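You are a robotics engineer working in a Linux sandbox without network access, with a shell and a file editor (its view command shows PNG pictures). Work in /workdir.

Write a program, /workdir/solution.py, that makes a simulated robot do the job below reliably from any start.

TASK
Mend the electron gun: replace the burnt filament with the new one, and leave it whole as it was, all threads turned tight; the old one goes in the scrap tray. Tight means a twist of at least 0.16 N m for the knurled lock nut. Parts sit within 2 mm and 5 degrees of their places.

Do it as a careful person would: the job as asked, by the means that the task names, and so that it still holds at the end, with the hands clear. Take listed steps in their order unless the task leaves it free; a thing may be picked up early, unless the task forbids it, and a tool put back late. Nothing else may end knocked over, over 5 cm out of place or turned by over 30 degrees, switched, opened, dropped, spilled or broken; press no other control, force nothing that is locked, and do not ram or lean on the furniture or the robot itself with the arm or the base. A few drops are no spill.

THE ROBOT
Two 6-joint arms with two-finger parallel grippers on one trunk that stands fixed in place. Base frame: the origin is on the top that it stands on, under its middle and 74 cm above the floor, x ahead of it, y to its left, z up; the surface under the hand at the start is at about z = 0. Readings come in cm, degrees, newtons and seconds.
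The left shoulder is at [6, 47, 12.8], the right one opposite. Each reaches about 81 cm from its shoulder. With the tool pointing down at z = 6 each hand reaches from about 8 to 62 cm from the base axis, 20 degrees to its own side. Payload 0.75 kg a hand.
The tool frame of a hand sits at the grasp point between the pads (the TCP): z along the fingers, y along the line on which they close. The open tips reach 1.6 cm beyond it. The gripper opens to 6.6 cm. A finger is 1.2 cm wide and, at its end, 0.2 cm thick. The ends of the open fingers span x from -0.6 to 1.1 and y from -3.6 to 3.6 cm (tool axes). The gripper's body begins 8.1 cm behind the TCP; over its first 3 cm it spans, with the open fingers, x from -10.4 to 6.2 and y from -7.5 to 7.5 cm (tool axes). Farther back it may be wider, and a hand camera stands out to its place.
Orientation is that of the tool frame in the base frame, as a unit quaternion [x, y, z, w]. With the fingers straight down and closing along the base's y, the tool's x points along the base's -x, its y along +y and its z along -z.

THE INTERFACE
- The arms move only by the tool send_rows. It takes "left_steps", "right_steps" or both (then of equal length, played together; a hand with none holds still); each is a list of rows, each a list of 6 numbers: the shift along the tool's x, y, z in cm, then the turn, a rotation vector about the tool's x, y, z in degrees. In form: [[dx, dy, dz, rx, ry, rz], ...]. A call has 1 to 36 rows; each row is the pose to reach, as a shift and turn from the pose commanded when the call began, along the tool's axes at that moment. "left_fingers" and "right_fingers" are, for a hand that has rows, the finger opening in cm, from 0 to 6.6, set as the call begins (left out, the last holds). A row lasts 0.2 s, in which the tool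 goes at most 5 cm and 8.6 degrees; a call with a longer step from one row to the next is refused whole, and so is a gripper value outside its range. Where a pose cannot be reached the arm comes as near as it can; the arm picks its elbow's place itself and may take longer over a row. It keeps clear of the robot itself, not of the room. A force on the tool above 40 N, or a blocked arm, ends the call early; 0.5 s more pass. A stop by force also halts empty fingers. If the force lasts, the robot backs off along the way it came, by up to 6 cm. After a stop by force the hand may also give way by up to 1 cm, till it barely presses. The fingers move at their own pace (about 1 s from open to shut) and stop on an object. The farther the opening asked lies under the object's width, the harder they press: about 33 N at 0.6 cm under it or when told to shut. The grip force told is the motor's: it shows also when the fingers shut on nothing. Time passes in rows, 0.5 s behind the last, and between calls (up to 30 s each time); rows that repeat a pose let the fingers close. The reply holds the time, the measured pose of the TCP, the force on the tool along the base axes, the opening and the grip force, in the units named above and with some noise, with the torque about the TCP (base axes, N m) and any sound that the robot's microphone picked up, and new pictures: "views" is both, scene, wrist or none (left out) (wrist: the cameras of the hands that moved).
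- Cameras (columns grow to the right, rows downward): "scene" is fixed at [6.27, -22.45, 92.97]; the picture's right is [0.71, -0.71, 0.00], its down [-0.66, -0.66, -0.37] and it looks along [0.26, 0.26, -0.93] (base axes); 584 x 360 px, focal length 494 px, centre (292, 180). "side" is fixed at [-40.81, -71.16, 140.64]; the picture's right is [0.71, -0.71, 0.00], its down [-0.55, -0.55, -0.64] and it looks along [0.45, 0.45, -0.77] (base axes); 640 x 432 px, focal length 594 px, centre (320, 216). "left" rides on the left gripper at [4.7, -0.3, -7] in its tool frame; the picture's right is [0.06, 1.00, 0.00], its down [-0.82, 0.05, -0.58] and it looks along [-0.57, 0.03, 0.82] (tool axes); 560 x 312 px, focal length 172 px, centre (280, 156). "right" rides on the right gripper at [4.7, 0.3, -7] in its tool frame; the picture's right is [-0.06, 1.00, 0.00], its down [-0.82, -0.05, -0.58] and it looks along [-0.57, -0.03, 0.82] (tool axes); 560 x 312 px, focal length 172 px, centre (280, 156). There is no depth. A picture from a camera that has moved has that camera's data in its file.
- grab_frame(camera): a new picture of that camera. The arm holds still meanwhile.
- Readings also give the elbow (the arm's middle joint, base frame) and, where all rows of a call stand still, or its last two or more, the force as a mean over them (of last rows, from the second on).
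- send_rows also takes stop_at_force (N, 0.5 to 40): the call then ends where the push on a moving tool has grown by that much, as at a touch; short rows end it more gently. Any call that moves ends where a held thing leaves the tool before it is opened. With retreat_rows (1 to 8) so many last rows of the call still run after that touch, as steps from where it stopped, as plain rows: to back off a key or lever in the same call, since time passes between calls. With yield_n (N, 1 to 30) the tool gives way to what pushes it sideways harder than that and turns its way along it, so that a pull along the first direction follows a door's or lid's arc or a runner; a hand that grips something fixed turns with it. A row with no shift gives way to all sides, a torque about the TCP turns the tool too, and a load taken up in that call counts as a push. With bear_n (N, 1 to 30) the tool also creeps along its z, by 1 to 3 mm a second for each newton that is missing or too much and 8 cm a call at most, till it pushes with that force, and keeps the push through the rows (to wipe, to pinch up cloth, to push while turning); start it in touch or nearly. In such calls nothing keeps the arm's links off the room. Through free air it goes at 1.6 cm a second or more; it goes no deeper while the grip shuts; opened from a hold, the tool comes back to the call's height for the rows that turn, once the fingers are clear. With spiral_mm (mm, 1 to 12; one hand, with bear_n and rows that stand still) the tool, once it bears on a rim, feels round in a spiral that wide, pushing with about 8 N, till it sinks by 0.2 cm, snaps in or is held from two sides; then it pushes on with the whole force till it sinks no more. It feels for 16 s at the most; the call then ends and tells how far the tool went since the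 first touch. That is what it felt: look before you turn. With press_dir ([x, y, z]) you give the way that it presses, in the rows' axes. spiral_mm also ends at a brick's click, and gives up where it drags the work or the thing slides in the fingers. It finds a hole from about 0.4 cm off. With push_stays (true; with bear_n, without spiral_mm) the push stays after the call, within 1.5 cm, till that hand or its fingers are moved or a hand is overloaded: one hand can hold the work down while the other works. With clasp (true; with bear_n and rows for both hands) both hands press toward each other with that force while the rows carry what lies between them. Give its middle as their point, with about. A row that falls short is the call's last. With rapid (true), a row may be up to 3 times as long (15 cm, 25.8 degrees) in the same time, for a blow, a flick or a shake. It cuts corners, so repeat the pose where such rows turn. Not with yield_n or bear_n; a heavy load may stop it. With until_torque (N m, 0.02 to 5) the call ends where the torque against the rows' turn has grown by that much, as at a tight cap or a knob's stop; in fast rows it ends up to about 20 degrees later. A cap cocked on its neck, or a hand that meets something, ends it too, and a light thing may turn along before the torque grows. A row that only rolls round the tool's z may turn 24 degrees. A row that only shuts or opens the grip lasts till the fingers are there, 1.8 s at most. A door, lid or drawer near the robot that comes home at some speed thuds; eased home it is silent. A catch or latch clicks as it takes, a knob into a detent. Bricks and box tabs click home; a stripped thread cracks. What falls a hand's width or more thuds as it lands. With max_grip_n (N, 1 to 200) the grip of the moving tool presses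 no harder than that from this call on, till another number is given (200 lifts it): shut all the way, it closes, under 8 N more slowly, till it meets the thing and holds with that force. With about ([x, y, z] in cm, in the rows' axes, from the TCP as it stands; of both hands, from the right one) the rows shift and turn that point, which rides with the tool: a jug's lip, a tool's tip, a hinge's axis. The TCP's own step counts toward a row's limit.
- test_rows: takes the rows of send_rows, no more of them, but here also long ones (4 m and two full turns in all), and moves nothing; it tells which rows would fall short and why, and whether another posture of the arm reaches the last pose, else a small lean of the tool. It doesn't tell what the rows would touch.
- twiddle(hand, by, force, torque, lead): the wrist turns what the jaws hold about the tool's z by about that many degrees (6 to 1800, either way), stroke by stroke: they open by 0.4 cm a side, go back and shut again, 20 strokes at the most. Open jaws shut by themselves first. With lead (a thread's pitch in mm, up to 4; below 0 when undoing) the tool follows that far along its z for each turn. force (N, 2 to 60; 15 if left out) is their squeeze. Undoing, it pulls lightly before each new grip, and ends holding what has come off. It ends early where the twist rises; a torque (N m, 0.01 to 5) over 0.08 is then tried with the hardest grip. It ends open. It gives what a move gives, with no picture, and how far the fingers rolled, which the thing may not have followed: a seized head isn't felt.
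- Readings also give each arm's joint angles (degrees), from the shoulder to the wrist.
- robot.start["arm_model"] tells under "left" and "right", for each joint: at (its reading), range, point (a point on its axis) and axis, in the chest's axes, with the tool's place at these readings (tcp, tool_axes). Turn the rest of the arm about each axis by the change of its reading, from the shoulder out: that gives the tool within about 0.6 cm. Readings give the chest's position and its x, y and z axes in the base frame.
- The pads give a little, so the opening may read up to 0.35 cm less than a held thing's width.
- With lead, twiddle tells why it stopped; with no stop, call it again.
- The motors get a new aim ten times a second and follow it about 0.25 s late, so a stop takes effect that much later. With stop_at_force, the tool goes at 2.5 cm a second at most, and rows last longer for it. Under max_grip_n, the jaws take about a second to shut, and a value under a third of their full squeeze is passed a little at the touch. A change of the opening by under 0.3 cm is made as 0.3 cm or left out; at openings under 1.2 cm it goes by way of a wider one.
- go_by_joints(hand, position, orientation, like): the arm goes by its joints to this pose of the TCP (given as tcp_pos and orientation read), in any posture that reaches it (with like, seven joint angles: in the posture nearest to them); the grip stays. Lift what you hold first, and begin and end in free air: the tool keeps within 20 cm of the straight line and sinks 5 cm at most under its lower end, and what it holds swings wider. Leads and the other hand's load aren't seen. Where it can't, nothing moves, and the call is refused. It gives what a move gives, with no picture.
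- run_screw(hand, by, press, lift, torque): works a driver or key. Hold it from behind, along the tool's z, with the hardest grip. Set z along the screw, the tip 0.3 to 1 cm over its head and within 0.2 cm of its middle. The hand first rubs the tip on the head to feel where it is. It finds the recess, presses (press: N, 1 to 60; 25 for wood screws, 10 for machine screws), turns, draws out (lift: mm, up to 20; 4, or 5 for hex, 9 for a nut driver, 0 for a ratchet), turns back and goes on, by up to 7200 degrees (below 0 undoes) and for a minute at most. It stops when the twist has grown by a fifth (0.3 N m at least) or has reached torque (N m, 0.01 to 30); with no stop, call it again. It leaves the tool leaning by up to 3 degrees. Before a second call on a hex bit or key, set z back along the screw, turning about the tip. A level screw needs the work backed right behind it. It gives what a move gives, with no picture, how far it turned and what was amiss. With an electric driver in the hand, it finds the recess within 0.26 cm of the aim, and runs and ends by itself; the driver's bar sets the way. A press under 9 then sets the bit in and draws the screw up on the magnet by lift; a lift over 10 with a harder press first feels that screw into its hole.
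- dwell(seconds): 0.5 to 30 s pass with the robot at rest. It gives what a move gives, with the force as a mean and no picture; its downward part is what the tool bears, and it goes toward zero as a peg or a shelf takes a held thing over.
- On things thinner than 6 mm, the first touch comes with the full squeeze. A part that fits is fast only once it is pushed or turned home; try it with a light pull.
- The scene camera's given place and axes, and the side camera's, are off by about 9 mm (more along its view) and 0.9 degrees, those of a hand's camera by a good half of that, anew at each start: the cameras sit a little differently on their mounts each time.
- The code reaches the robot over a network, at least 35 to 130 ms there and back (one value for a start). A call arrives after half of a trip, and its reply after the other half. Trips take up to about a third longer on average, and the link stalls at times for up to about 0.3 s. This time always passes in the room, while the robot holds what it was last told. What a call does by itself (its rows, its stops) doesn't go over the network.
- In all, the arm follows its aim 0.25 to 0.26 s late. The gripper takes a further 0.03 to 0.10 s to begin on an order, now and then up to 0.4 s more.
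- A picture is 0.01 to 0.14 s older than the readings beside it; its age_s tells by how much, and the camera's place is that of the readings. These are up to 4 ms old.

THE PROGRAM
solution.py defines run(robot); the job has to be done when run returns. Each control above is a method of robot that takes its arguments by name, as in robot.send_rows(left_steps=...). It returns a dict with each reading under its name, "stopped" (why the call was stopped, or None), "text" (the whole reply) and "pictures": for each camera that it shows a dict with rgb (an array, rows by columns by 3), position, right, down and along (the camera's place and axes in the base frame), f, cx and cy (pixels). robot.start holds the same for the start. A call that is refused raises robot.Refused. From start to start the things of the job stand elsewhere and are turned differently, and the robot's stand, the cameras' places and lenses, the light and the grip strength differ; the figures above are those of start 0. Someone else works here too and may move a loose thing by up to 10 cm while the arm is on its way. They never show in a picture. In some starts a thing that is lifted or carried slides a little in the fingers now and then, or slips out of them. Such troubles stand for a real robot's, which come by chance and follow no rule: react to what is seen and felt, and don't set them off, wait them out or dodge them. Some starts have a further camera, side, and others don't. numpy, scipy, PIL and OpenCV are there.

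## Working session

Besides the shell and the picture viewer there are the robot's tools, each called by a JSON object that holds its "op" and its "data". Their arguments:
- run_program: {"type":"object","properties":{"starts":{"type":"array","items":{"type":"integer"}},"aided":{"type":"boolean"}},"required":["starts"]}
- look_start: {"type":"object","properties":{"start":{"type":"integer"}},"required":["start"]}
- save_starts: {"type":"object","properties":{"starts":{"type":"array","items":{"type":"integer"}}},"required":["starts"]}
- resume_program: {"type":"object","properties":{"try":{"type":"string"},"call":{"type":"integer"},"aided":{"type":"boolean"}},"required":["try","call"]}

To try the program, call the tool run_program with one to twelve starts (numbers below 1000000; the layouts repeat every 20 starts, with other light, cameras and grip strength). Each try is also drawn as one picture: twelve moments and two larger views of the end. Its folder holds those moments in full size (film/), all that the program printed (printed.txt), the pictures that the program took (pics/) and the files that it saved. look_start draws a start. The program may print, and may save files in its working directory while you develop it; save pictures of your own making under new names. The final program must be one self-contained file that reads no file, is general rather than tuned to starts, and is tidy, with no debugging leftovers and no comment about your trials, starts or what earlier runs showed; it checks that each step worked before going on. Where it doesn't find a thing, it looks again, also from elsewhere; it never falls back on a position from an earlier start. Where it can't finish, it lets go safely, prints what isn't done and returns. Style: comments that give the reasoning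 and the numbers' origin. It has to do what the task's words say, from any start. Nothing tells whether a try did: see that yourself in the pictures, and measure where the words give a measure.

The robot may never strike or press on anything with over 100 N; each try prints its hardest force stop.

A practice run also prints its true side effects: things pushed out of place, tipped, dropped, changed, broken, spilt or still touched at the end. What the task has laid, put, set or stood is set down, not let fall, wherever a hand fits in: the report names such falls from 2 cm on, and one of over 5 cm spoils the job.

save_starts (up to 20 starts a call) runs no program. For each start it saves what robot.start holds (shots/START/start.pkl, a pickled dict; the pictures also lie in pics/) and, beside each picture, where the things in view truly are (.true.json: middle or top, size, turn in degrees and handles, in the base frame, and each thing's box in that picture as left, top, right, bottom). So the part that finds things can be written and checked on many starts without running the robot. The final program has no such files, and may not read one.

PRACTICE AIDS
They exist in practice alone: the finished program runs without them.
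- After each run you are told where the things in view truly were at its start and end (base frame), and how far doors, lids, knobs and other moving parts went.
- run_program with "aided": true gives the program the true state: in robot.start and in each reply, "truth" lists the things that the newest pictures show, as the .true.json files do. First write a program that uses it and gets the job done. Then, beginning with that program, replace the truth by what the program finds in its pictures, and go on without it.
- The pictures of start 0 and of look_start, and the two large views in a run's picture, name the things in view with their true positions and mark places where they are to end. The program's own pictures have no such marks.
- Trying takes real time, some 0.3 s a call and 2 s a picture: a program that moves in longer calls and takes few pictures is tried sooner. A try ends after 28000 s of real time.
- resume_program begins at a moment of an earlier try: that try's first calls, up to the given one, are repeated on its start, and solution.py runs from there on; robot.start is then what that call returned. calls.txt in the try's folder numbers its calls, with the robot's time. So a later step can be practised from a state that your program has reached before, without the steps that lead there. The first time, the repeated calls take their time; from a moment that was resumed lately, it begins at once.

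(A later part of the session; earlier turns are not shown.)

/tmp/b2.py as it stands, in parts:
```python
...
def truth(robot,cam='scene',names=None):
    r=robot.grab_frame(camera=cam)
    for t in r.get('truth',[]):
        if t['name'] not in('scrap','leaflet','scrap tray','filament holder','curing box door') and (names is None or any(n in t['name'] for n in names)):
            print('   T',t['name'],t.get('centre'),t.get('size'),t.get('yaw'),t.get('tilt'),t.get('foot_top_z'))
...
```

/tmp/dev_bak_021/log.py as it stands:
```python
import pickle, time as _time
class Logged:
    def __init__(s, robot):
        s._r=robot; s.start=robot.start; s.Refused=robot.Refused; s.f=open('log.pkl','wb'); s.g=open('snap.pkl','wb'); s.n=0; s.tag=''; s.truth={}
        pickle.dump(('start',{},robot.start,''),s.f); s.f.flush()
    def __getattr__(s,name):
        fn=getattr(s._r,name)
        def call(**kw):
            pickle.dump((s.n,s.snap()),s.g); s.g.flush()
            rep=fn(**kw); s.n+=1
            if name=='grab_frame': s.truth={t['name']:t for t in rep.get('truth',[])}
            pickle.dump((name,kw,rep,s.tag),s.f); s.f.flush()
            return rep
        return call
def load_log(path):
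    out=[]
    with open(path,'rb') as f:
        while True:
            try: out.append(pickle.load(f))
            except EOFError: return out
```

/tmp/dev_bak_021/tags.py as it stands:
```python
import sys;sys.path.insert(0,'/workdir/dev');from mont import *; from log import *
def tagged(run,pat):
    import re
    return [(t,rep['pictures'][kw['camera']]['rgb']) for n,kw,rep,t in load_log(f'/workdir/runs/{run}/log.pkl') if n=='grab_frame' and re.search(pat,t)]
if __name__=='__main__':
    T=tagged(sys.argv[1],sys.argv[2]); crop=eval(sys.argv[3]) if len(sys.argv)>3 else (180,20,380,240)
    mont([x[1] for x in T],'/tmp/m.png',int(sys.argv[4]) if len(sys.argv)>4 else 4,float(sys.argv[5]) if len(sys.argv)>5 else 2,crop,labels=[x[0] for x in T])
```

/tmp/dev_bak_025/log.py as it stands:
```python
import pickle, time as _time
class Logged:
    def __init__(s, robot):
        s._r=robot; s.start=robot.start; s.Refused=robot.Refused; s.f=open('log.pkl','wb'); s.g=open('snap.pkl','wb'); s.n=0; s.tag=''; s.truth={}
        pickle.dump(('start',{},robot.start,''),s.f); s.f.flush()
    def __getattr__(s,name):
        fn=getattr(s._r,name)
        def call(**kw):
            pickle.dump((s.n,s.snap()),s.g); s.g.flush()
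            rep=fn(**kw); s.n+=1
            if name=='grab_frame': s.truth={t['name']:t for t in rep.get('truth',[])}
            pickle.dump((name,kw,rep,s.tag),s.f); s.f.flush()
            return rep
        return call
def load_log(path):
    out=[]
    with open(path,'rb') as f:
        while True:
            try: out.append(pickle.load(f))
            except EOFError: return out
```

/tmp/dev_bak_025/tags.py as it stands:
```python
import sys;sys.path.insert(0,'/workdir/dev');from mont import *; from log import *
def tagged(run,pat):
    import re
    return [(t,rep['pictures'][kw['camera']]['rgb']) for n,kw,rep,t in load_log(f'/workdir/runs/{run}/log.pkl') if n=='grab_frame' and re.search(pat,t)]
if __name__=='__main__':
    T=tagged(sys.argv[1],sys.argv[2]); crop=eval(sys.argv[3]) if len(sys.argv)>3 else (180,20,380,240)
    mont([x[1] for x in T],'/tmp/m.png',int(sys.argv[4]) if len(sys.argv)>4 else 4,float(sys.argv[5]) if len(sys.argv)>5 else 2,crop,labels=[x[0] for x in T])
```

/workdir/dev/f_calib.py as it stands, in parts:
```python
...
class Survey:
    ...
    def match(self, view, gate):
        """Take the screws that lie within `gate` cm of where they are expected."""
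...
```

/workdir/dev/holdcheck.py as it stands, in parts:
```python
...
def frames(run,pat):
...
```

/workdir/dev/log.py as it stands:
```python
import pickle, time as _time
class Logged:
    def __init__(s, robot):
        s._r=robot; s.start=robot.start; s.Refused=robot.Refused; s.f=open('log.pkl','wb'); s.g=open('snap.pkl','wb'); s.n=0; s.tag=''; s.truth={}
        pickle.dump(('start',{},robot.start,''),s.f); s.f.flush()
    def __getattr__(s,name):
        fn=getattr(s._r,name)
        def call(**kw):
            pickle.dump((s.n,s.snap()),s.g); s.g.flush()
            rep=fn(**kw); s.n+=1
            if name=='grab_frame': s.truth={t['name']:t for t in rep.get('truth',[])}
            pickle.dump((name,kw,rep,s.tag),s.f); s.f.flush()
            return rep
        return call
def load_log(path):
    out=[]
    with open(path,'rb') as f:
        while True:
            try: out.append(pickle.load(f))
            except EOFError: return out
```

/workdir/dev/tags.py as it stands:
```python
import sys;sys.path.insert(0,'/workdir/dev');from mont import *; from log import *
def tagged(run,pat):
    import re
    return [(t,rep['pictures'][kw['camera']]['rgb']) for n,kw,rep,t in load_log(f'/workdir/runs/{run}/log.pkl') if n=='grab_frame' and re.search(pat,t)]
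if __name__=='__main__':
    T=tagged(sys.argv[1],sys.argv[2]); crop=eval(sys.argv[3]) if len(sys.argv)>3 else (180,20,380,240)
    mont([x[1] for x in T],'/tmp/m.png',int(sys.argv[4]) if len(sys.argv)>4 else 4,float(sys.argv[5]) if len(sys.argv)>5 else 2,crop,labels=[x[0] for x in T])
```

{"op": "run_program", "data": {"starts": [0,2,5,6,8,9,10,11,12,13,14,16], "aided": true}}

```text
start 0: the program ran to its end; ended at 1135 s after 615 calls; force stops 0; side effects: none; picture: runs/026_start0/film.png
truly, at the start (base frame, cm): new filament middle [31.5, -6.7, 1.5], turned -143.0 degrees; dust cap middle [23.0, -0.5, 9.3], turned -90.0 degrees; knurled lock nut middle [23.0, -0.5, 7.3], turned -90.0 degrees; scrap top [36.1, 7.0, 0.4], turned -90.0 degrees; leaflet middle [55.2, -6.0, 13.3], turned -88.0 degrees; filament holder middle [24.0, 13.5, 0.8], turned -91.0 degrees; scrap tray middle [36.1, 7.0, 1.3], turned -90.0 degrees
truly, at the end (base frame, cm): new filament middle [23.0, -0.5, 7.9], turned -91.0 degrees; centring collar middle [24.1, -0.1, 8.7], turned -72.0 degrees; copper spacer middle [24.5, 0.0, 9.2], turned -70.0 degrees; grid cap middle [6.6, -16.0, 1.2], turned -74.0 degrees; dust cap middle [21.6, -13.5, 1.1], turned -87.0 degrees; knurled lock nut middle [28.7, -15.1, 0.9], turned -113.0 degrees; burnt filament middle [36.5, 6.8, 1.9], turned -90.0 degrees; scrap top [36.1, 7.0, 0.4], turned -90.0 degrees; filament holder middle [24.0, 13.5, 0.8], turned -91.0 degrees; scrap tray middle [36.1, 7.0, 1.3], turned -90.0 degrees; curing box door middle [45.7, 73.9, 25.2], turned to 0.0 degrees (shut 0.0, open 110.0); curing box middle [35.1, 77.0, 24.5], turned 90.0 degrees
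truly, parts that move: curing box door turns from 0 (shut) to 110 (open) degrees: 0 at the start, 0 to 0 on the way, 0 at the end
Hitch: the part left the right hand.
Hitch: the right arm was stopped: out of reach.
Hitch: the right arm was stopped: out of reach.
Hitch: the right arm was stopped: out of reach.
Hitch: the right arm was stopped: out of reach.
Hitch: the right arm was stopped: out of reach.
Hitch: the right arm was stopped: out of reach.
Hitch: the right arm was stopped: out of reach.
Stopped, as the right arm was stopped: out of reach. Not done: fit the grid cap; fit the lock nut; fit the dust cap.

start 2: the program ran to its end; ended at 1197 s after 623 calls; force stops 0; side effects: none; picture: runs/026_start2/film.png
truly, at the start (base frame, cm): new filament middle [9.1, 3.9, 1.5], turned 164.0 degrees; dust cap middle [18.0, -0.5, 9.3], turned -90.0 degrees; knurled lock nut middle [18.0, -0.5, 7.3], turned -90.0 degrees; scrap top [31.4, 17.1, 0.4], turned -76.0 degrees; leaflet middle [41.1, -12.7, 13.3], turned -91.0 degrees; scrap tray middle [31.4, 17.1, 1.3], turned -76.0 degrees; filament holder middle [19.7, 18.4, 0.8], turned -114.0 degrees
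truly, at the end (base frame, cm): new filament middle [18.0, -0.5, 7.9], turned 90.0 degrees; grid cap middle [18.0, -0.5, 8.5], turned -91.0 degrees; dust cap middle [18.0, -0.5, 9.3], turned -91.0 degrees; knurled lock nut middle [18.0, -0.5, 7.3], turned -146.0 degrees; burnt filament middle [31.3, 16.7, 1.9], turned -89.0 degrees; scrap top [31.4, 17.1, 0.4], turned -76.0 degrees; filament holder middle [19.7, 18.4, 0.8], turned -114.0 degrees; scrap tray middle [31.4, 17.1, 1.3], turned -76.0 degrees; leaflet middle [41.1, -12.7, 13.3], turned -91.0 degrees; curing box door middle [40.7, 73.9, 25.2], turned to 0.0 degrees (shut 0.0, open 110.0); curing box middle [30.1, 77.0, 24.5], turned 90.0 degrees
truly, parts that move: curing box door turns from 0 (shut) to 110 (open) degrees: 0 at the start, 0 to 0 on the way, 0 at the end
The gun is mended.

start 5: the program crashed; ended at 1335 s after 717 calls; force stops 0; side effects: none; picture: runs/026_start5/film.png
truly, at the start (base frame, cm): new filament middle [17.3, -5.2, 1.5], turned -43.0 degrees; dust cap middle [23.0, 4.5, 9.3], turned -90.0 degrees; knurled lock nut middle [23.0, 4.5, 7.3], turned -90.0 degrees; scrap top [12.8, 21.0, 0.4], turned -95.0 degrees; leaflet middle [45.4, 12.3, 13.3], turned -72.0 degrees; filament holder middle [24.5, 21.1, 0.8], turned -102.0 degrees; scrap tray middle [12.8, 21.0, 1.3], turned -95.0 degrees
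truly, at the end (base frame, cm): new filament middle [23.0, 4.5, 7.9], turned -95.0 degrees; grid cap middle [23.0, 4.5, 8.5], turned -110.0 degrees; dust cap middle [23.1, 4.5, 9.2], turned -88.0 degrees; knurled lock nut middle [23.0, 4.5, 7.2], turned -118.0 degrees; burnt filament middle [13.1, 20.9, 1.9], turned -88.0 degrees; scrap top [12.8, 21.0, 0.4], turned -95.0 degrees; leaflet middle [45.4, 12.3, 13.3], turned -72.0 degrees; filament holder middle [24.5, 21.1, 0.8], turned -102.0 degrees; scrap tray middle [12.8, 21.0, 1.3], turned -95.0 degrees
Hitch: the right arm cannot reach [27.8  5.2 17. ].
Traceback (most recent call last):
  File "solution.py", line 1492, in run
    job.scene()  #D
    ~~~~~~~~~^^
  File "solution.py", line 1047, in scene
    self.rest(arm)
    ~~~~~~~~~^^^^^
  File "solution.py", line 933, in rest
    arm.move(at(here, 17))
    ~~~~~~~~^^^^^^^^^^^^^^
  File "solution.py", line 210, in move
    self.track(self.line(np.asarray(p, float), self.pose[1] if R is None else R, step), fingers)
               ~~~~~~~~~^^^^^^^^^^^^^^^^^^^^^^^^^^^^^^^^^^^^^^^^^^^^^^^^^^^^^^^^^^^^^^
  File "solution.py", line 193, in line
    raise Trouble(f"the {self.side} arm cannot reach {np.round(p, 1)}")
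<run_path>.Trouble: the right arm cannot reach [27.8  5.2 17. ]

start 6: the program ran to its end; ended at 1235 s after 652 calls; force stops 0; side effects: none; picture: runs/026_start6/film.png
truly, at the start (base frame, cm): new filament middle [27.1, -3.3, 2.5], turned -25.0 degrees; dust cap middle [23.0, -0.5, 9.3], turned -90.0 degrees; knurled lock nut middle [23.0, -0.5, 7.3], turned -90.0 degrees; scrap top [31.8, 16.3, 0.4], turned -85.0 degrees; scrap tray middle [31.8, 16.3, 1.3], turned -85.0 degrees; filament holder middle [21.8, 19.6, 0.8], turned -95.0 degrees; leaflet middle [53.7, 8.4, 13.3], turned -88.0 degrees
truly, at the end (base frame, cm): new filament middle [23.0, -0.5, 7.9], turned -91.0 degrees; dust cap middle [23.0, -0.4, 9.3], turned -92.0 degrees; knurled lock nut middle [23.0, -0.5, 7.3], turned -126.0 degrees; burnt filament middle [32.2, 15.9, 1.9], turned -90.0 degrees; scrap top [31.8, 16.3, 0.4], turned -85.0 degrees; filament holder middle [21.8, 19.6, 0.8], turned -95.0 degrees; scrap tray middle [31.8, 16.3, 1.3], turned -85.0 degrees
The gun is mended.

start 8: the program ran to its end; ended at 638 s after 351 calls; force stops 0; side effects: none; picture: runs/026_start8/film.png
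truly, at the start (base frame, cm): new filament middle [25.3, -5.2, 1.5], turned -163.0 degrees; dust cap middle [23.0, 4.5, 9.3], turned -90.0 degrees; knurled lock nut middle [23.0, 4.5, 7.3], turned -90.0 degrees; scrap top [33.5, 21.1, 0.4], turned 88.0 degrees; scrap tray middle [33.5, 21.1, 1.3], turned 88.0 degrees; leaflet middle [52.4, 2.5, 13.3], turned -91.0 degrees; filament holder middle [15.2, 13.4, 0.8], turned -105.0 degrees
truly, at the end (base frame, cm): new filament middle [14.4, -16.0, 1.5], turned -163.0 degrees; centring collar middle [21.7, -15.9, 0.8], turned -91.0 degrees; copper spacer middle [21.7, -15.9, 1.4], turned -91.0 degrees; grid cap middle [14.4, -8.3, 1.2], turned -88.0 degrees; dust cap middle [21.8, -8.3, 1.1], turned -91.0 degrees; knurled lock nut middle [29.2, -9.9, 0.9], turned -111.0 degrees; burnt filament middle [33.3, 20.9, 1.9], turned -89.0 degrees; scrap top [33.5, 21.1, 0.4], turned 88.0 degrees; scrap tray middle [33.5, 21.1, 1.3], turned 88.0 degrees; filament holder middle [15.2, 13.4, 0.8], turned -105.0 degrees
Hitch: the right arm cannot reach [24.3  8.  11.6].
Hitch: the right arm cannot reach [24.3  8.  11.6].
Hitch: the right arm cannot reach [24.3  8.  11.6].
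Hitch: the right arm cannot reach [24.3  8.  11.6].
Hitch: the right arm cannot reach [24.3  8.  11.6].
Hitch: the right arm cannot reach [24.3  8.  11.6].
Stopped, as the right arm cannot reach [24.3  8.  11.6]. Not done: fit the new filament; fit the centring collar; fit the grid cap; fit the lock nut; fit the dust cap.

start 9: the program ran to its end; ended at 2518 s after 1386 calls; force stops 0; side effects: none; picture: runs/026_start9/film.png
truly, at the start (base frame, cm): new filament middle [11.2, 12.9, 1.3], turned -180.0 degrees; dust cap middle [23.0, -0.5, 9.3], turned -90.0 degrees; knurled lock nut middle [23.0, -0.5, 7.3], turned -90.0 degrees; scrap top [34.8, 15.8, 0.4], turned 77.0 degrees; leaflet middle [53.2, -2.8, 13.3], turned -92.0 degrees; scrap tray middle [34.8, 15.8, 1.3], turned 77.0 degrees; filament holder middle [23.1, 20.7, 0.8], turned -106.0 degrees; curing box door middle [45.7, 73.9, 25.2], turned to 0.0 degrees (shut 0.0, open 110.0)
truly, at the end (base frame, cm): new filament middle [23.0, -0.5, 7.9], turned 89.0 degrees; centring collar middle [23.0, -0.5, 8.0], turned -90.0 degrees; copper spacer middle [23.0, -0.5, 8.7], turned -90.0 degrees; dust cap middle [23.1, -0.4, 9.3], turned -90.0 degrees; knurled lock nut middle [23.0, -0.5, 7.3], turned -110.0 degrees; burnt filament middle [35.5, 15.5, 1.9], turned -90.0 degrees; scrap top [34.8, 15.8, 0.4], turned 77.0 degrees; filament holder middle [23.1, 20.7, 0.8], turned -106.0 degrees; scrap tray middle [34.8, 15.8, 1.3], turned 77.0 degrees; curing box door middle [45.7, 73.9, 25.2], turned to 0.0 degrees (shut 0.0, open 110.0); curing box middle [35.1, 77.0, 24.5], turned 90.0 degrees
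truly, parts that move: curing box door turns from 0 (shut) to 110 (open) degrees: 0 at the start, 0 to 0 on the way, 0 at the end
Hitch: the new filament does not go into its place.
Hitch: the new filament does not go into its place.
Hitch: the dust cap does not go into its place.
The gun is mended.

start 10: the program ran to its end; ended at 1608 s after 831 calls; force stops 0; side effects: none; picture: runs/026_start10/film.png
truly, at the start (base frame, cm): new filament middle [20.3, -0.1, 2.5], turned 96.0 degrees; dust cap middle [23.0, 4.5, 9.3], turned -90.0 degrees; knurled lock nut middle [23.0, 4.5, 7.3], turned -90.0 degrees; scrap top [32.2, 20.9, 0.4], turned -125.0 degrees; scrap tray middle [32.2, 20.9, 1.3], turned -125.0 degrees; filament holder middle [19.3, 22.8, 0.8], turned -88.0 degrees; leaflet middle [55.1, 10.7, 13.3], turned -86.0 degrees
truly, at the end (base frame, cm): new filament middle [23.0, 4.5, 7.9], turned -92.0 degrees; dust cap middle [23.0, 4.5, 9.2], turned -91.0 degrees; knurled lock nut middle [23.0, 4.5, 7.2], turned -10.0 degrees; burnt filament middle [32.7, 20.7, 1.9], turned -90.0 degrees; scrap top [32.2, 20.9, 0.4], turned -125.0 degrees; filament holder middle [19.3, 22.8, 0.8], turned -88.0 degrees; scrap tray middle [32.2, 20.9, 1.3], turned -125.0 degrees
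Hitch: the right hand's pictures do not fit the gun's plate.
The gun is mended.

start 11: the program ran to its end; ended at 1262 s after 679 calls; force stops 0; side effects: none; picture: runs/026_start11/film.png
truly, at the start (base frame, cm): new filament middle [15.7, 14.2, 1.5], turned 75.0 degrees; dust cap middle [23.0, -0.5, 9.3], turned -90.0 degrees; knurled lock nut middle [23.0, -0.5, 7.3], turned -90.0 degrees; scrap top [37.0, 20.2, 0.4], turned -67.0 degrees; leaflet middle [55.5, 1.2, 13.3], turned -87.0 degrees; filament holder middle [25.5, 15.1, 0.8], turned -88.0 degrees; scrap tray middle [37.0, 20.2, 1.3], turned -67.0 degrees
truly, at the end (base frame, cm): new filament middle [23.0, -0.5, 7.9], turned 85.0 degrees; centring collar middle [23.0, -0.5, 8.0], turned -100.0 degrees; copper spacer middle [23.0, -0.5, 8.7], turned -108.0 degrees; dust cap middle [22.9, -0.5, 9.2], turned -90.0 degrees; knurled lock nut middle [23.0, -0.5, 7.2], turned -120.0 degrees; burnt filament middle [38.0, 19.8, 1.7], turned -89.0 degrees; scrap top [37.0, 20.2, 0.4], turned -67.0 degrees; filament holder middle [25.5, 15.1, 0.8], turned -88.0 degrees; scrap tray middle [37.0, 20.2, 1.3], turned -67.0 degrees; curing box door middle [45.7, 73.9, 25.2], turned to 0.0 degrees (shut 0.0, open 110.0); curing box middle [35.1, 77.0, 24.5], turned 90.0 degrees
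truly, parts that move: curing box door turns from 0 (shut) to 110 (open) degrees: 0 at the start, 0 to 0 on the way, 0 at the end
Hitch: the part left the right hand.
The gun is mended.

start 12: the program ran to its end; ended at 1385 s after 725 calls; force stops 0; side effects: none; picture: runs/026_start12/film.png
truly, at the start (base frame, cm): new filament middle [25.0, -5.5, 2.5], turned 142.0 degrees; dust cap middle [23.0, -0.5, 9.3], turned -90.0 degrees; knurled lock nut middle [23.0, -0.5, 7.3], turned -90.0 degrees; scrap top [35.2, 15.7, 0.4], turned -88.0 degrees; scrap tray middle [35.2, 15.7, 1.3], turned -88.0 degrees; filament holder middle [24.2, 13.2, 0.8], turned -99.0 degrees; leaflet middle [52.1, 1.0, 13.3], turned -91.0 degrees
truly, at the end (base frame, cm): new filament middle [23.0, -0.5, 7.9], turned 87.0 degrees; centring collar middle [22.9, -0.5, 8.0], turned -97.0 degrees; copper spacer middle [23.0, -0.5, 8.7], turned -104.0 degrees; dust cap middle [23.0, -0.4, 9.2], turned -87.0 degrees; knurled lock nut middle [23.0, -0.5, 7.2], turned -27.0 degrees; burnt filament middle [36.5, 16.0, 1.7], turned -39.0 degrees; scrap top [35.2, 15.7, 0.4], turned -88.0 degrees; filament holder middle [24.2, 13.2, 0.8], turned -99.0 degrees; scrap tray middle [35.2, 15.7, 1.3], turned -88.0 degrees; curing box door middle [45.7, 73.9, 25.2], turned to 0.0 degrees (shut 0.0, open 110.0); curing box middle [35.1, 77.0, 24.5], turned 90.0 degrees
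truly, parts that move: curing box door turns from 0 (shut) to 110 (open) degrees: 0 at the start, 0 to 0 on the way, 0 at the end
The gun is mended.

start 13: the program ran to its end; ended at 1507 s after 768 calls; force stops 0; side effects: none; picture: runs/026_start13/film.png
truly, at the start (base frame, cm): new filament middle [34.5, -3.0, 1.5], turned 112.0 degrees; dust cap middle [23.0, -0.5, 9.3], turned -90.0 degrees; knurled lock nut middle [23.0, -0.5, 7.3], turned -90.0 degrees; scrap top [36.5, 7.1, 0.4], turned -91.0 degrees; scrap tray middle [36.5, 7.1, 1.3], turned -91.0 degrees; filament holder middle [25.4, 15.2, 0.8], turned -69.0 degrees; leaflet middle [53.9, -3.6, 13.3], turned -93.0 degrees
truly, at the end (base frame, cm): new filament middle [23.0, -0.5, 7.9], turned 86.0 degrees; centring collar middle [23.0, -0.5, 8.0], turned -98.0 degrees; copper spacer middle [23.0, -0.5, 8.7], turned -104.0 degrees; grid cap middle [23.0, -0.5, 8.5], turned -105.0 degrees; dust cap middle [22.9, -0.5, 9.2], turned -90.0 degrees; knurled lock nut middle [23.0, -0.5, 7.2], turned -27.0 degrees; burnt filament middle [36.3, 6.6, 1.9], turned -49.0 degrees; scrap top [36.5, 7.1, 0.4], turned -91.0 degrees; filament holder middle [25.4, 15.2, 0.8], turned -69.0 degrees; scrap tray middle [36.5, 7.1, 1.3], turned -91.0 degrees; curing box door middle [45.7, 73.9, 25.2], turned to 0.0 degrees (shut 0.0, open 110.0); curing box middle [35.1, 77.0, 24.5], turned 90.0 degrees
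truly, parts that move: curing box door turns from 0 (shut) to 110 (open) degrees: 0 at the start, 0 to 0 on the way, 0 at the end
Hitch: the centring collar was not found.
Hitch: the centring collar was not found.
Hitch: the centring collar was not found.
The gun is mended.

start 14: the program ran to its end; ended at 1342 s after 697 calls; force stops 0; side effects: none; picture: runs/026_start14/film.png
truly, at the start (base frame, cm): new filament middle [21.6, -8.3, 1.3], turned -7.0 degrees; dust cap middle [23.0, -0.5, 9.3], turned -90.0 degrees; knurled lock nut middle [23.0, -0.5, 7.3], turned -90.0 degrees; scrap top [33.9, 20.6, 0.4], turned -92.0 degrees; scrap tray middle [33.9, 20.6, 1.3], turned -92.0 degrees; filament holder middle [18.6, 13.4, 0.8], turned -130.0 degrees; leaflet middle [55.7, -1.6, 13.3], turned -88.0 degrees
truly, at the end (base frame, cm): new filament middle [23.0, -0.5, 7.9], turned -95.0 degrees; dust cap middle [23.0, -0.5, 9.2], turned -89.0 degrees; knurled lock nut middle [23.0, -0.5, 7.2], turned -49.0 degrees; burnt filament middle [35.0, 20.2, 1.7], turned -88.0 degrees; scrap top [33.9, 20.6, 0.4], turned -92.0 degrees; scrap tray middle [33.9, 20.6, 1.3], turned -92.0 degrees; filament holder middle [18.6, 13.4, 0.8], turned -130.0 degrees; curing box door middle [45.7, 73.9, 25.2], turned to 0.0 degrees (shut 0.0, open 110.0); curing box middle [35.1, 77.0, 24.5], turned 90.0 degrees
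truly, parts that move: curing box door turns from 0 (shut) to 110 (open) degrees: 0 at the start, 0 to 0 on the way, 0 at the end
The gun is mended.

start 16: the program crashed; ended at 1317 s after 687 calls; force stops 0; side effects: none; picture: runs/026_start16/film.png
truly, at the start (base frame, cm): new filament middle [36.1, 9.7, 1.5], turned -144.0 degrees; dust cap middle [23.0, 4.5, 9.3], turned -90.0 degrees; knurled lock nut middle [23.0, 4.5, 7.3], turned -90.0 degrees; scrap top [37.6, 23.7, 0.4], turned -86.0 degrees; scrap tray middle [37.6, 23.7, 1.3], turned -86.0 degrees; filament holder middle [23.5, 24.4, 0.8], turned -121.0 degrees; leaflet middle [54.1, -2.7, 13.3], turned -90.0 degrees; curing box door middle [45.7, 78.9, 25.2], turned to 0.0 degrees (shut 0.0, open 110.0)
truly, at the end (base frame, cm): new filament middle [23.0, 4.5, 7.9], turned 85.0 degrees; centring collar middle [23.0, 4.5, 8.0], turned -100.0 degrees; copper spacer middle [23.0, 4.5, 8.7], turned -108.0 degrees; grid cap middle [23.0, 4.5, 8.5], turned -113.0 degrees; dust cap middle [23.0, 4.5, 9.2], turned -90.0 degrees; knurled lock nut middle [23.0, 4.5, 7.2], turned -35.0 degrees; burnt filament middle [38.0, 23.6, 1.9], turned -89.0 degrees; scrap top [37.6, 23.7, 0.4], turned -86.0 degrees; filament holder middle [23.5, 24.4, 0.8], turned -121.0 degrees; scrap tray middle [37.6, 23.7, 1.3], turned -86.0 degrees; leaflet middle [54.1, -2.7, 13.3], turned -90.0 degrees
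truly, parts that move: curing box door turns from 0 (shut) to 110 (open) degrees: 0 at the start, 0 to 0 on the way, 0 at the end
Hitch: the right arm cannot reach [26.7  4.6 17. ].
Traceback (most recent call last):
  File "solution.py", line 1492, in run
    job.scene()  #D
    ~~~~~~~~~^^
  File "solution.py", line 1047, in scene
    self.rest(arm)
    ~~~~~~~~~^^^^^
  File "solution.py", line 933, in rest
    arm.move(at(here, 17))
    ~~~~~~~~^^^^^^^^^^^^^^
  File "solution.py", line 210, in move
    self.track(self.line(np.asarray(p, float), self.pose[1] if R is None else R, step), fingers)
               ~~~~~~~~~^^^^^^^^^^^^^^^^^^^^^^^^^^^^^^^^^^^^^^^^^^^^^^^^^^^^^^^^^^^^^^
  File "solution.py", line 193, in line
    raise Trouble(f"the {self.side} arm cannot reach {np.round(p, 1)}")
<run_path>.Trouble: the right arm cannot reach [26.7  4.6 17. ]
```

```bash
cd /workdir
python3 - <<'E'
import re
for run,reg in [('026_start2',1),('026_start6',1),('026_start9',1),('022_start4',1),('022_start7',1),('022_start1',2),('022_start3',2)]+[(f'026_start{s}',2) for s in (5,10,11,12,13,14,16)]:
    L=open(f'/workdir/runs/{run}/notes.txt').read().split('\n'); Z={}
    for l in L:
        m=re.match(r'\d+: on gun\? (.*?) \[(.*?)\]',l)
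        if m: Z.setdefault(m[1].split()[-1] if 'cap' not in m[1] else m[1].split()[0],[]).append(float(m[2].split()[2]))
    t=[l for l in L if re.match(r'\d+: tight',l)][-1].split()
    tr=[x for x in t[3:]]; i=[k for k,x in enumerate(tr) if float(x.split('/')[1])>0.18 or float(x.split('/')[1])<-.15][0]
    un=[l for l in L if 'unscrew' in l]
    print(run,reg,*['%s %+.2f'%(k,v[-1]-v[0]) for k,v in Z.items()],'| stop',tr[i].split('/')[0],'end',tr[-1],len(tr)-i,'strokes',len(un))
E
```

```text
026_start2 1 dust -0.02 nut +0.08 grid +0.11 collar +0.02 filament +0.01 | stop 1449 end 1449/0.49 4 strokes 6
026_start6 1 dust -0.13 nut +0.07 grid +0.01 collar -0.04 filament -0.04 | stop 1458 end 1459/0.67 5 strokes 6
026_start9 1 dust -0.01 nut +0.07 grid +0.01 collar +0.08 filament -0.01 | stop 1444 end 1444/0.83 5 strokes 6
022_start4 1 dust +0.01 nut +0.10 grid -0.01 collar +0.00 filament -0.02 | stop 1433 end 1433/0.53 5 strokes 6
022_start7 1 dust -0.10 nut +0.05 grid -0.09 collar +0.05 filament +0.03 | stop 1448 end 1453/0.60 12 strokes 8
022_start1 2 dust -0.12 nut +0.07 grid +0.01 collar +0.01 filament +0.05 | stop 1705 end 1726/0.39 34 strokes 7
022_start3 2 dust -0.05 nut -0.16 grid -0.01 collar -0.05 filament +0.04 | stop 1694 end 1725/0.48 49 strokes 6
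026_start5 2 dust +0.04 nut -0.18 grid -0.06 collar +0.00 filament -0.13 | stop 1693 end 1719/0.40 41 strokes 7
026_start10 2 dust -0.08 nut -0.14 grid -0.01 collar +0.04 filament +0.02 | stop 1696 end 1704/0.41 14 strokes 6
026_start11 2 dust -0.02 nut -0.02 grid +0.01 collar +0.07 filament -0.01 | stop 1695 end 1722/0.39 43 strokes 7
026_start12 2 dust -0.09 nut -0.12 grid +0.00 collar +0.01 filament +0.03 | stop 1694 end 1721/0.42 43 strokes 6
026_start13 2 dust -0.06 nut +0.13 grid +0.02 collar -0.05 filament +0.01 | stop 1699 end 1721/0.40 35 strokes 6
026_start14 2 dust +0.00 nut +0.12 grid -0.03 collar -0.03 filament -0.01 | stop 1683 end 1711/0.41 46 strokes 6
026_start16 2 dust -0.16 nut -0.18 grid -0.10 collar -0.01 filament -0.03 | stop 1699 end 1728/0.42 47 strokes 6
```

```bash
cd /workdir; python3 - <<'E'
import re
for run in ['026_start2','026_start6','022_start7']+[f'026_start{s}' for s in (5,10,11,12,14)]:
    L=open(f'/workdir/runs/{run}/notes.txt').read().split('\n')
    t=[l for l in L if re.match(r'\d+: tight',l)][-1].split()
    tr=t[3:]; i=[k for k,x in enumerate(tr) if float(x.split('/')[1])>0.18 or float(x.split('/')[1])<-.15][0]
    print(run,t[2],*[x[2:] for x in tr[i-1:i+6]+tr[i+6::2]])
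E
grep -h -E "stop" runs/026_start{2,5}/notes.txt | cut -c1-160
```

```text
026_start2 0.15 06/0.04 49/-0.39 49/-0.19 49/0.09 49/0.49
026_start6 0.11 10/0.04 58/-0.23 58/0.03 59/0.00 59/0.36 59/0.67
022_start7 0.12 14/-0.01 48/-0.53 48/-0.38 48/0.03 48/0.30 49/0.32 49/0.31 50/0.30 52/0.30 53/0.30
026_start5 0.14 83/0.00 93/-0.57 93/0.15 93/0.19 94/0.17 95/0.29 95/0.32 96/0.21 97/0.20 99/0.19 00/0.28 02/0.22 03/0.28 04/0.16 06/0.35 07/0.26 08/0.19 10/0.18 11/0.27 12/0.30 14/0.27 15/0.23 17/0.32 18/0.36 19/0.40
026_start10 0.14 82/0.01 96/-0.36 96/-0.15 96/0.18 97/0.17 97/0.12 98/0.29 99/0.16 00/0.27 01/0.33 03/0.18
026_start11 0.15 80/0.04 95/-0.70 94/-0.15 94/0.08 95/0.13 96/0.26 96/0.20 97/0.24 98/0.26 00/0.31 01/0.30 03/0.28 04/0.30 05/0.31 07/0.23 08/0.29 10/0.29 11/0.29 12/0.32 14/0.33 15/0.31 16/0.26 18/0.27 19/0.28 20/0.32 22/0.39
026_start12 0.14 77/0.02 94/-0.49 93/-0.01 94/0.15 94/0.18 95/0.26 95/0.29 96/0.23 97/0.20 99/0.26 00/0.21 02/0.27 03/0.21 04/0.28 06/0.26 07/0.20 09/0.23 10/0.24 11/0.28 13/0.27 14/0.27 15/0.33 17/0.15 18/0.30 20/0.27 21/0.42
026_start14 0.17 24/0.01 83/-0.46 83/-0.03 83/0.15 84/0.22 84/0.20 85/0.26 86/0.31 87/0.26 89/0.28 90/0.28 91/0.32 93/0.30 94/0.28 95/0.29 97/0.27 98/0.27 99/0.24 01/0.24 02/0.26 04/0.28 05/0.32 06/0.26 08/0.29 09/0.30 09/0.17 11/0.36
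558:   stop stopped in row 16 (right hand): the torque grew by the amount asked; the commanded pose is
617:   stop stopped in row 5 (right hand): the torque grew by the amount asked; the commanded pose is 
```

```bash
cd /workdir; echo "--0"; sed -n '/== fit the centring/,$p' runs/026_start0/notes.txt | grep -v -E "^[0-9]+:        " | cut -c1-190 | head -34; grep -n -i "out of reach" runs/026_start0/calls.txt | head -3 | cut -c1-300; python3 - <<'E'
import sys; sys.path.insert(0,'/workdir/dev')
from log import *
L=load_log('/workdir/runs/026_start0/log.pkl')
for k,(n,kw,r,t) in enumerate(L):
    if k and 'out of reach' in r['text']: print(k,len(kw['right_steps']),[l for l in r['text'].split('\n') if 'reach' in l],r['right_joint angles'],r['right_tcp_pos']); break
E
```

```text
--0
355: == fit the centring collar
363: examined centring collar [20.73 -20.86] [20.67 -20.86 -0.05] 0.00 -0.20 0.89 True [(0, np.float64(0.89)), (0, np.float64(0.89)), (0, np.float64(0.24)), (0, np.float64(0.21)), (1, np.flo
365: pre centring collar [0.02 0.01 -0.00] -0.20 0.85 yaw 0
371: gripped centring collar miss [0.08 0.17 0.06] w 3.34 in hand [0.08 -0.05 1.92] [0.26 -0.69 -0.09] 0.24 0.80
376: hold [0.09 -0.06 1.93] [0.29 -0.54 -0.09] 0.21 0.86
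376: target [-0.01 0.03 -0.00] 90.44 0.24
402: lowered centring collar off [0.00 0.00] miss [-0.01 -0.02] 5 True [-0.00 -0.04 0.00] yaw -0
410: on gun? centring collar [0.01 -0.04 0.03] 0.00 -0.04 0.87 True [(0, np.float64(0.87)), (0, np.float64(0.86)), (0, np.float64(0.85)), (0, np.float64(0.28)), (1, np.float64(0.91))]
410:   T filament [23.0, -0.5, 7.9] y-89.0 t0; collar [23.0, -0.6, 8.0] y-89.0 t0; spacer [23.0, -0.6, 8.7] y-89.0 t0;
410: == fit the grid cap
418: examined grid cap [13.56 -13.48] [13.68 -13.49 -0.03] 0.00 0.07 0.88 True [(0, np.float64(0.88)), (0, np.float64(0.88)), (0, np.float64(0.88)), (0, np.float64(0.87)), (1, np.float64(0.8
420: pre grid cap [-0.00 -0.02 -0.00] 0.07 0.89 yaw 0
425: gripped grid cap miss [-0.02 0.04 0.02] w 3.91 in hand [-0.04 -0.05 2.34] [0.14 0.01 -0.16] 0.00 0.85
430: hold [-0.05 -0.05 2.34] [0.15 0.09 -0.16] -0.00 0.87
430: target [0.02 -0.06 0.02] 90.44 0.93
454: lowered grid cap off [0.00 0.00] miss [-0.01 -0.01] 5 True [0.05 -0.03 0.56] yaw 0
457: hold [-0.05 -0.05 2.34] [0.16 0.14 -0.16] 0.04 0.88
457: target [-0.03 -0.01 0.00] 90.44 0.21
467: lowered grid cap off [0.00 0.00] miss [-0.01 0.01] 3 True [0.15 0.07 2.47] yaw 0
470: hold [-0.05 -0.05 2.34] [0.16 0.11 -0.16] 0.06 0.91
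470: target [-0.06 0.05 0.00] 90.44 0.29
481: lowered grid cap off [0.05 -0.03] miss [-0.01 0.02] 4 True [0.16 0.07 2.42] yaw 0
484: hold [-0.05 -0.05 2.34] [0.18 0.15 -0.16] 0.08 0.92
484: target [-0.03 0.02 0.00] 90.44 0.23
494: lowered grid cap off [-0.08 -0.05] miss [0.01 0.00] 3 True [0.25 0.10 2.46] yaw 0
497: hold [-0.05 -0.05 2.35] [0.17 0.05 -0.16] 0.10 0.92
497: target [-0.01 -0.04 -0.00] 90.44 0.26
507: lowered grid cap off [0.03 0.10] miss [0.02 0.01] 4 True [0.11 0.06 2.48] yaw 0
510: hold [-0.05 -0.05 2.35] [0.17 -0.02 -0.16] 0.12 0.93
510: target [-0.04 0.07 0.00] 90.44 0.19
518: lowered grid cap off [0.05 -0.10] miss [-0.02 -0.01] 1 True [0.18 0.16 2.41] yaw 0
521: hold [-0.06 -0.06 2.35] [0.16 -0.13 -0.16] 0.09 0.89
521: target [-0.02 0.02 -0.00] 90.44 0.23
535: lowered grid cap off [-0.10 0.08] miss [0.00 0.00] 8 True [0.04 0.11 2.49] yaw 0
604 9 ["right hand out of reach, approached as far as the arm can: row 4 (row 4: the arm would meet the robot's body; short by 2.1 cm and 0.0 degrees)"] [106.3, 12.3, 0.0, 106.5, -0.2, 61.0, 106.4] [-4.75, -9.95, 6.46]
```

```bash
cd /workdir; sed -n '/== fit the grid/,$p' runs/026_start0/notes.txt | sed -n '7,8p;11,12p' | cut -c1-330;  sed -n '/== fit the grid/,$p' runs/026_start0/notes.txt | tail -22 | grep -v -E "^[0-9]+:        " | cut -c1-130; python3 - <<'E'
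import sys; sys.path.insert(0,'/workdir/dev')
from holdcheck import *
for v in list(frames('026_start0','sight grid'))[:3]: print(v.k,[(n,t['centre'],t.get('tilt')) for n,t in v.truth.items() if t['centre'][2]>5 and n!='leaflet'])
E
python3 dev/tags.py 026_start0 'sight grid|gun centring' '(200,0,360,200)' 5 1.7
```

```text
454: lowered grid cap off [0.00 0.00] miss [-0.01 -0.01] 5 True [0.05 -0.03 0.56] yaw 0
454:        2.46/0.08/1.7 2.44/0.21/1.6 2.02/-0.06/-2.3 1.93/0.00/0.1 1.91/0.13/1.5 1.58/-0.04/0.0 1.57/0.10/1.1 1.44/0.12/1.4 1.28/0.11/0.6 1.06/0.04/-2.0 0.90/0.02/-1.5 0.87/0.14/0.5 0.75/0.18/1.3 0.58/0.16/0.3 0.58/0.30/0.7 0.58/0.45/5.1 0.56/0.58/4.7
467: lowered grid cap off [0.00 0.00] miss [-0.01 0.01] 3 True [0.15 0.07 2.47] yaw 0
467:        2.52/0.10/1.4 2.52/0.26/1.5 2.48/0.37/0.8 2.48/0.51/2.1 2.47/0.65/4.7
535: lowered grid cap off [-0.10 0.08] miss [0.00 0.00] 8 True [0.04 0.11 2.49] yaw 0
538: SLID? [-0.06 -0.01 0.00] 0.87 0.89
538: hold [-0.15 -0.06 2.35] [-0.02 -2.74 -0.16] 0.11 0.90
538: target [0.04 -0.01 -0.00] 90.44 0.25
551: lowered grid cap off [0.12 0.00] miss [0.01 0.01] 6 True [0.18 0.22 2.35] yaw 0
554: hold [-0.18 -0.06 2.35] [-0.04 -3.53 -0.16] 0.19 0.84
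554: target [0.07 0.06 -0.00] 90.44 0.24
564: lowered grid cap off [-0.12 -0.05] miss [-0.01 -0.03] 3 True [0.14 0.11 2.38] yaw 0
567: SLID? [-0.06 0.00 0.00] 0.77 0.84
567: hold [-0.27 -0.06 2.35] [-0.38 -7.23 -0.15] 0.21 0.91
567: park [13.28 -13.39] 1.00 0.00
569: HITCH the part left the right hand
577: examined grid cap [13.35 -13.29] [15.16 -13.42 0.98] 0.00 0.00 0.03 False [(0, np.float64(0.03)), (0, np.float64(0.02)), (0, 
587: examined grid cap [5.12 -16.19] [6.19 -16.25 0.37] 0.00 0.00 0.31 True [(0, np.float64(0.26)), (0, np.float64(0.23)), (0, np.
604: HITCH the right arm was stopped: out of reach
606: HITCH the right arm was stopped: out of reach
608: HITCH the right arm was stopped: out of reach
610: HITCH the right arm was stopped: out of reach
612: HITCH the right arm was stopped: out of reach
430 [('new filament', [23.0, -0.5, 7.9], 0), ('centring collar', [23.0, -0.6, 8.0], 0), ('copper spacer', [23.0, -0.6, 8.7], 0), ('grid cap', [27.0, -0.5, 11.8], 0), ('curing box door', [45.7, 73.9, 25.2], None), ('curing box', [35.1, 77.0, 24.5], 0)]
457 [('new filament', [23.0, -0.5, 7.9], 0), ('centring collar', [24.1, -0.4, 8.7], 30), ('copper spacer', [24.5, -0.2, 9.2], 30), ('grid cap', [27.1, -0.6, 12.0], 0), ('curing box door', [45.7, 73.9, 25.2], None), ('curing box', [35.1, 77.0, 24.5], 0)]
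470 [('new filament', [23.0, -0.5, 7.9], 0), ('centring collar', [24.1, -0.3, 8.7], 29), ('copper spacer', [24.5, -0.2, 9.2], 29), ('grid cap', [27.0, -0.6, 12.1], 1), ('curing box door', [45.7, 73.9, 25.2], None), ('curing box', [35.1, 77.0, 24.5], 0)]
```

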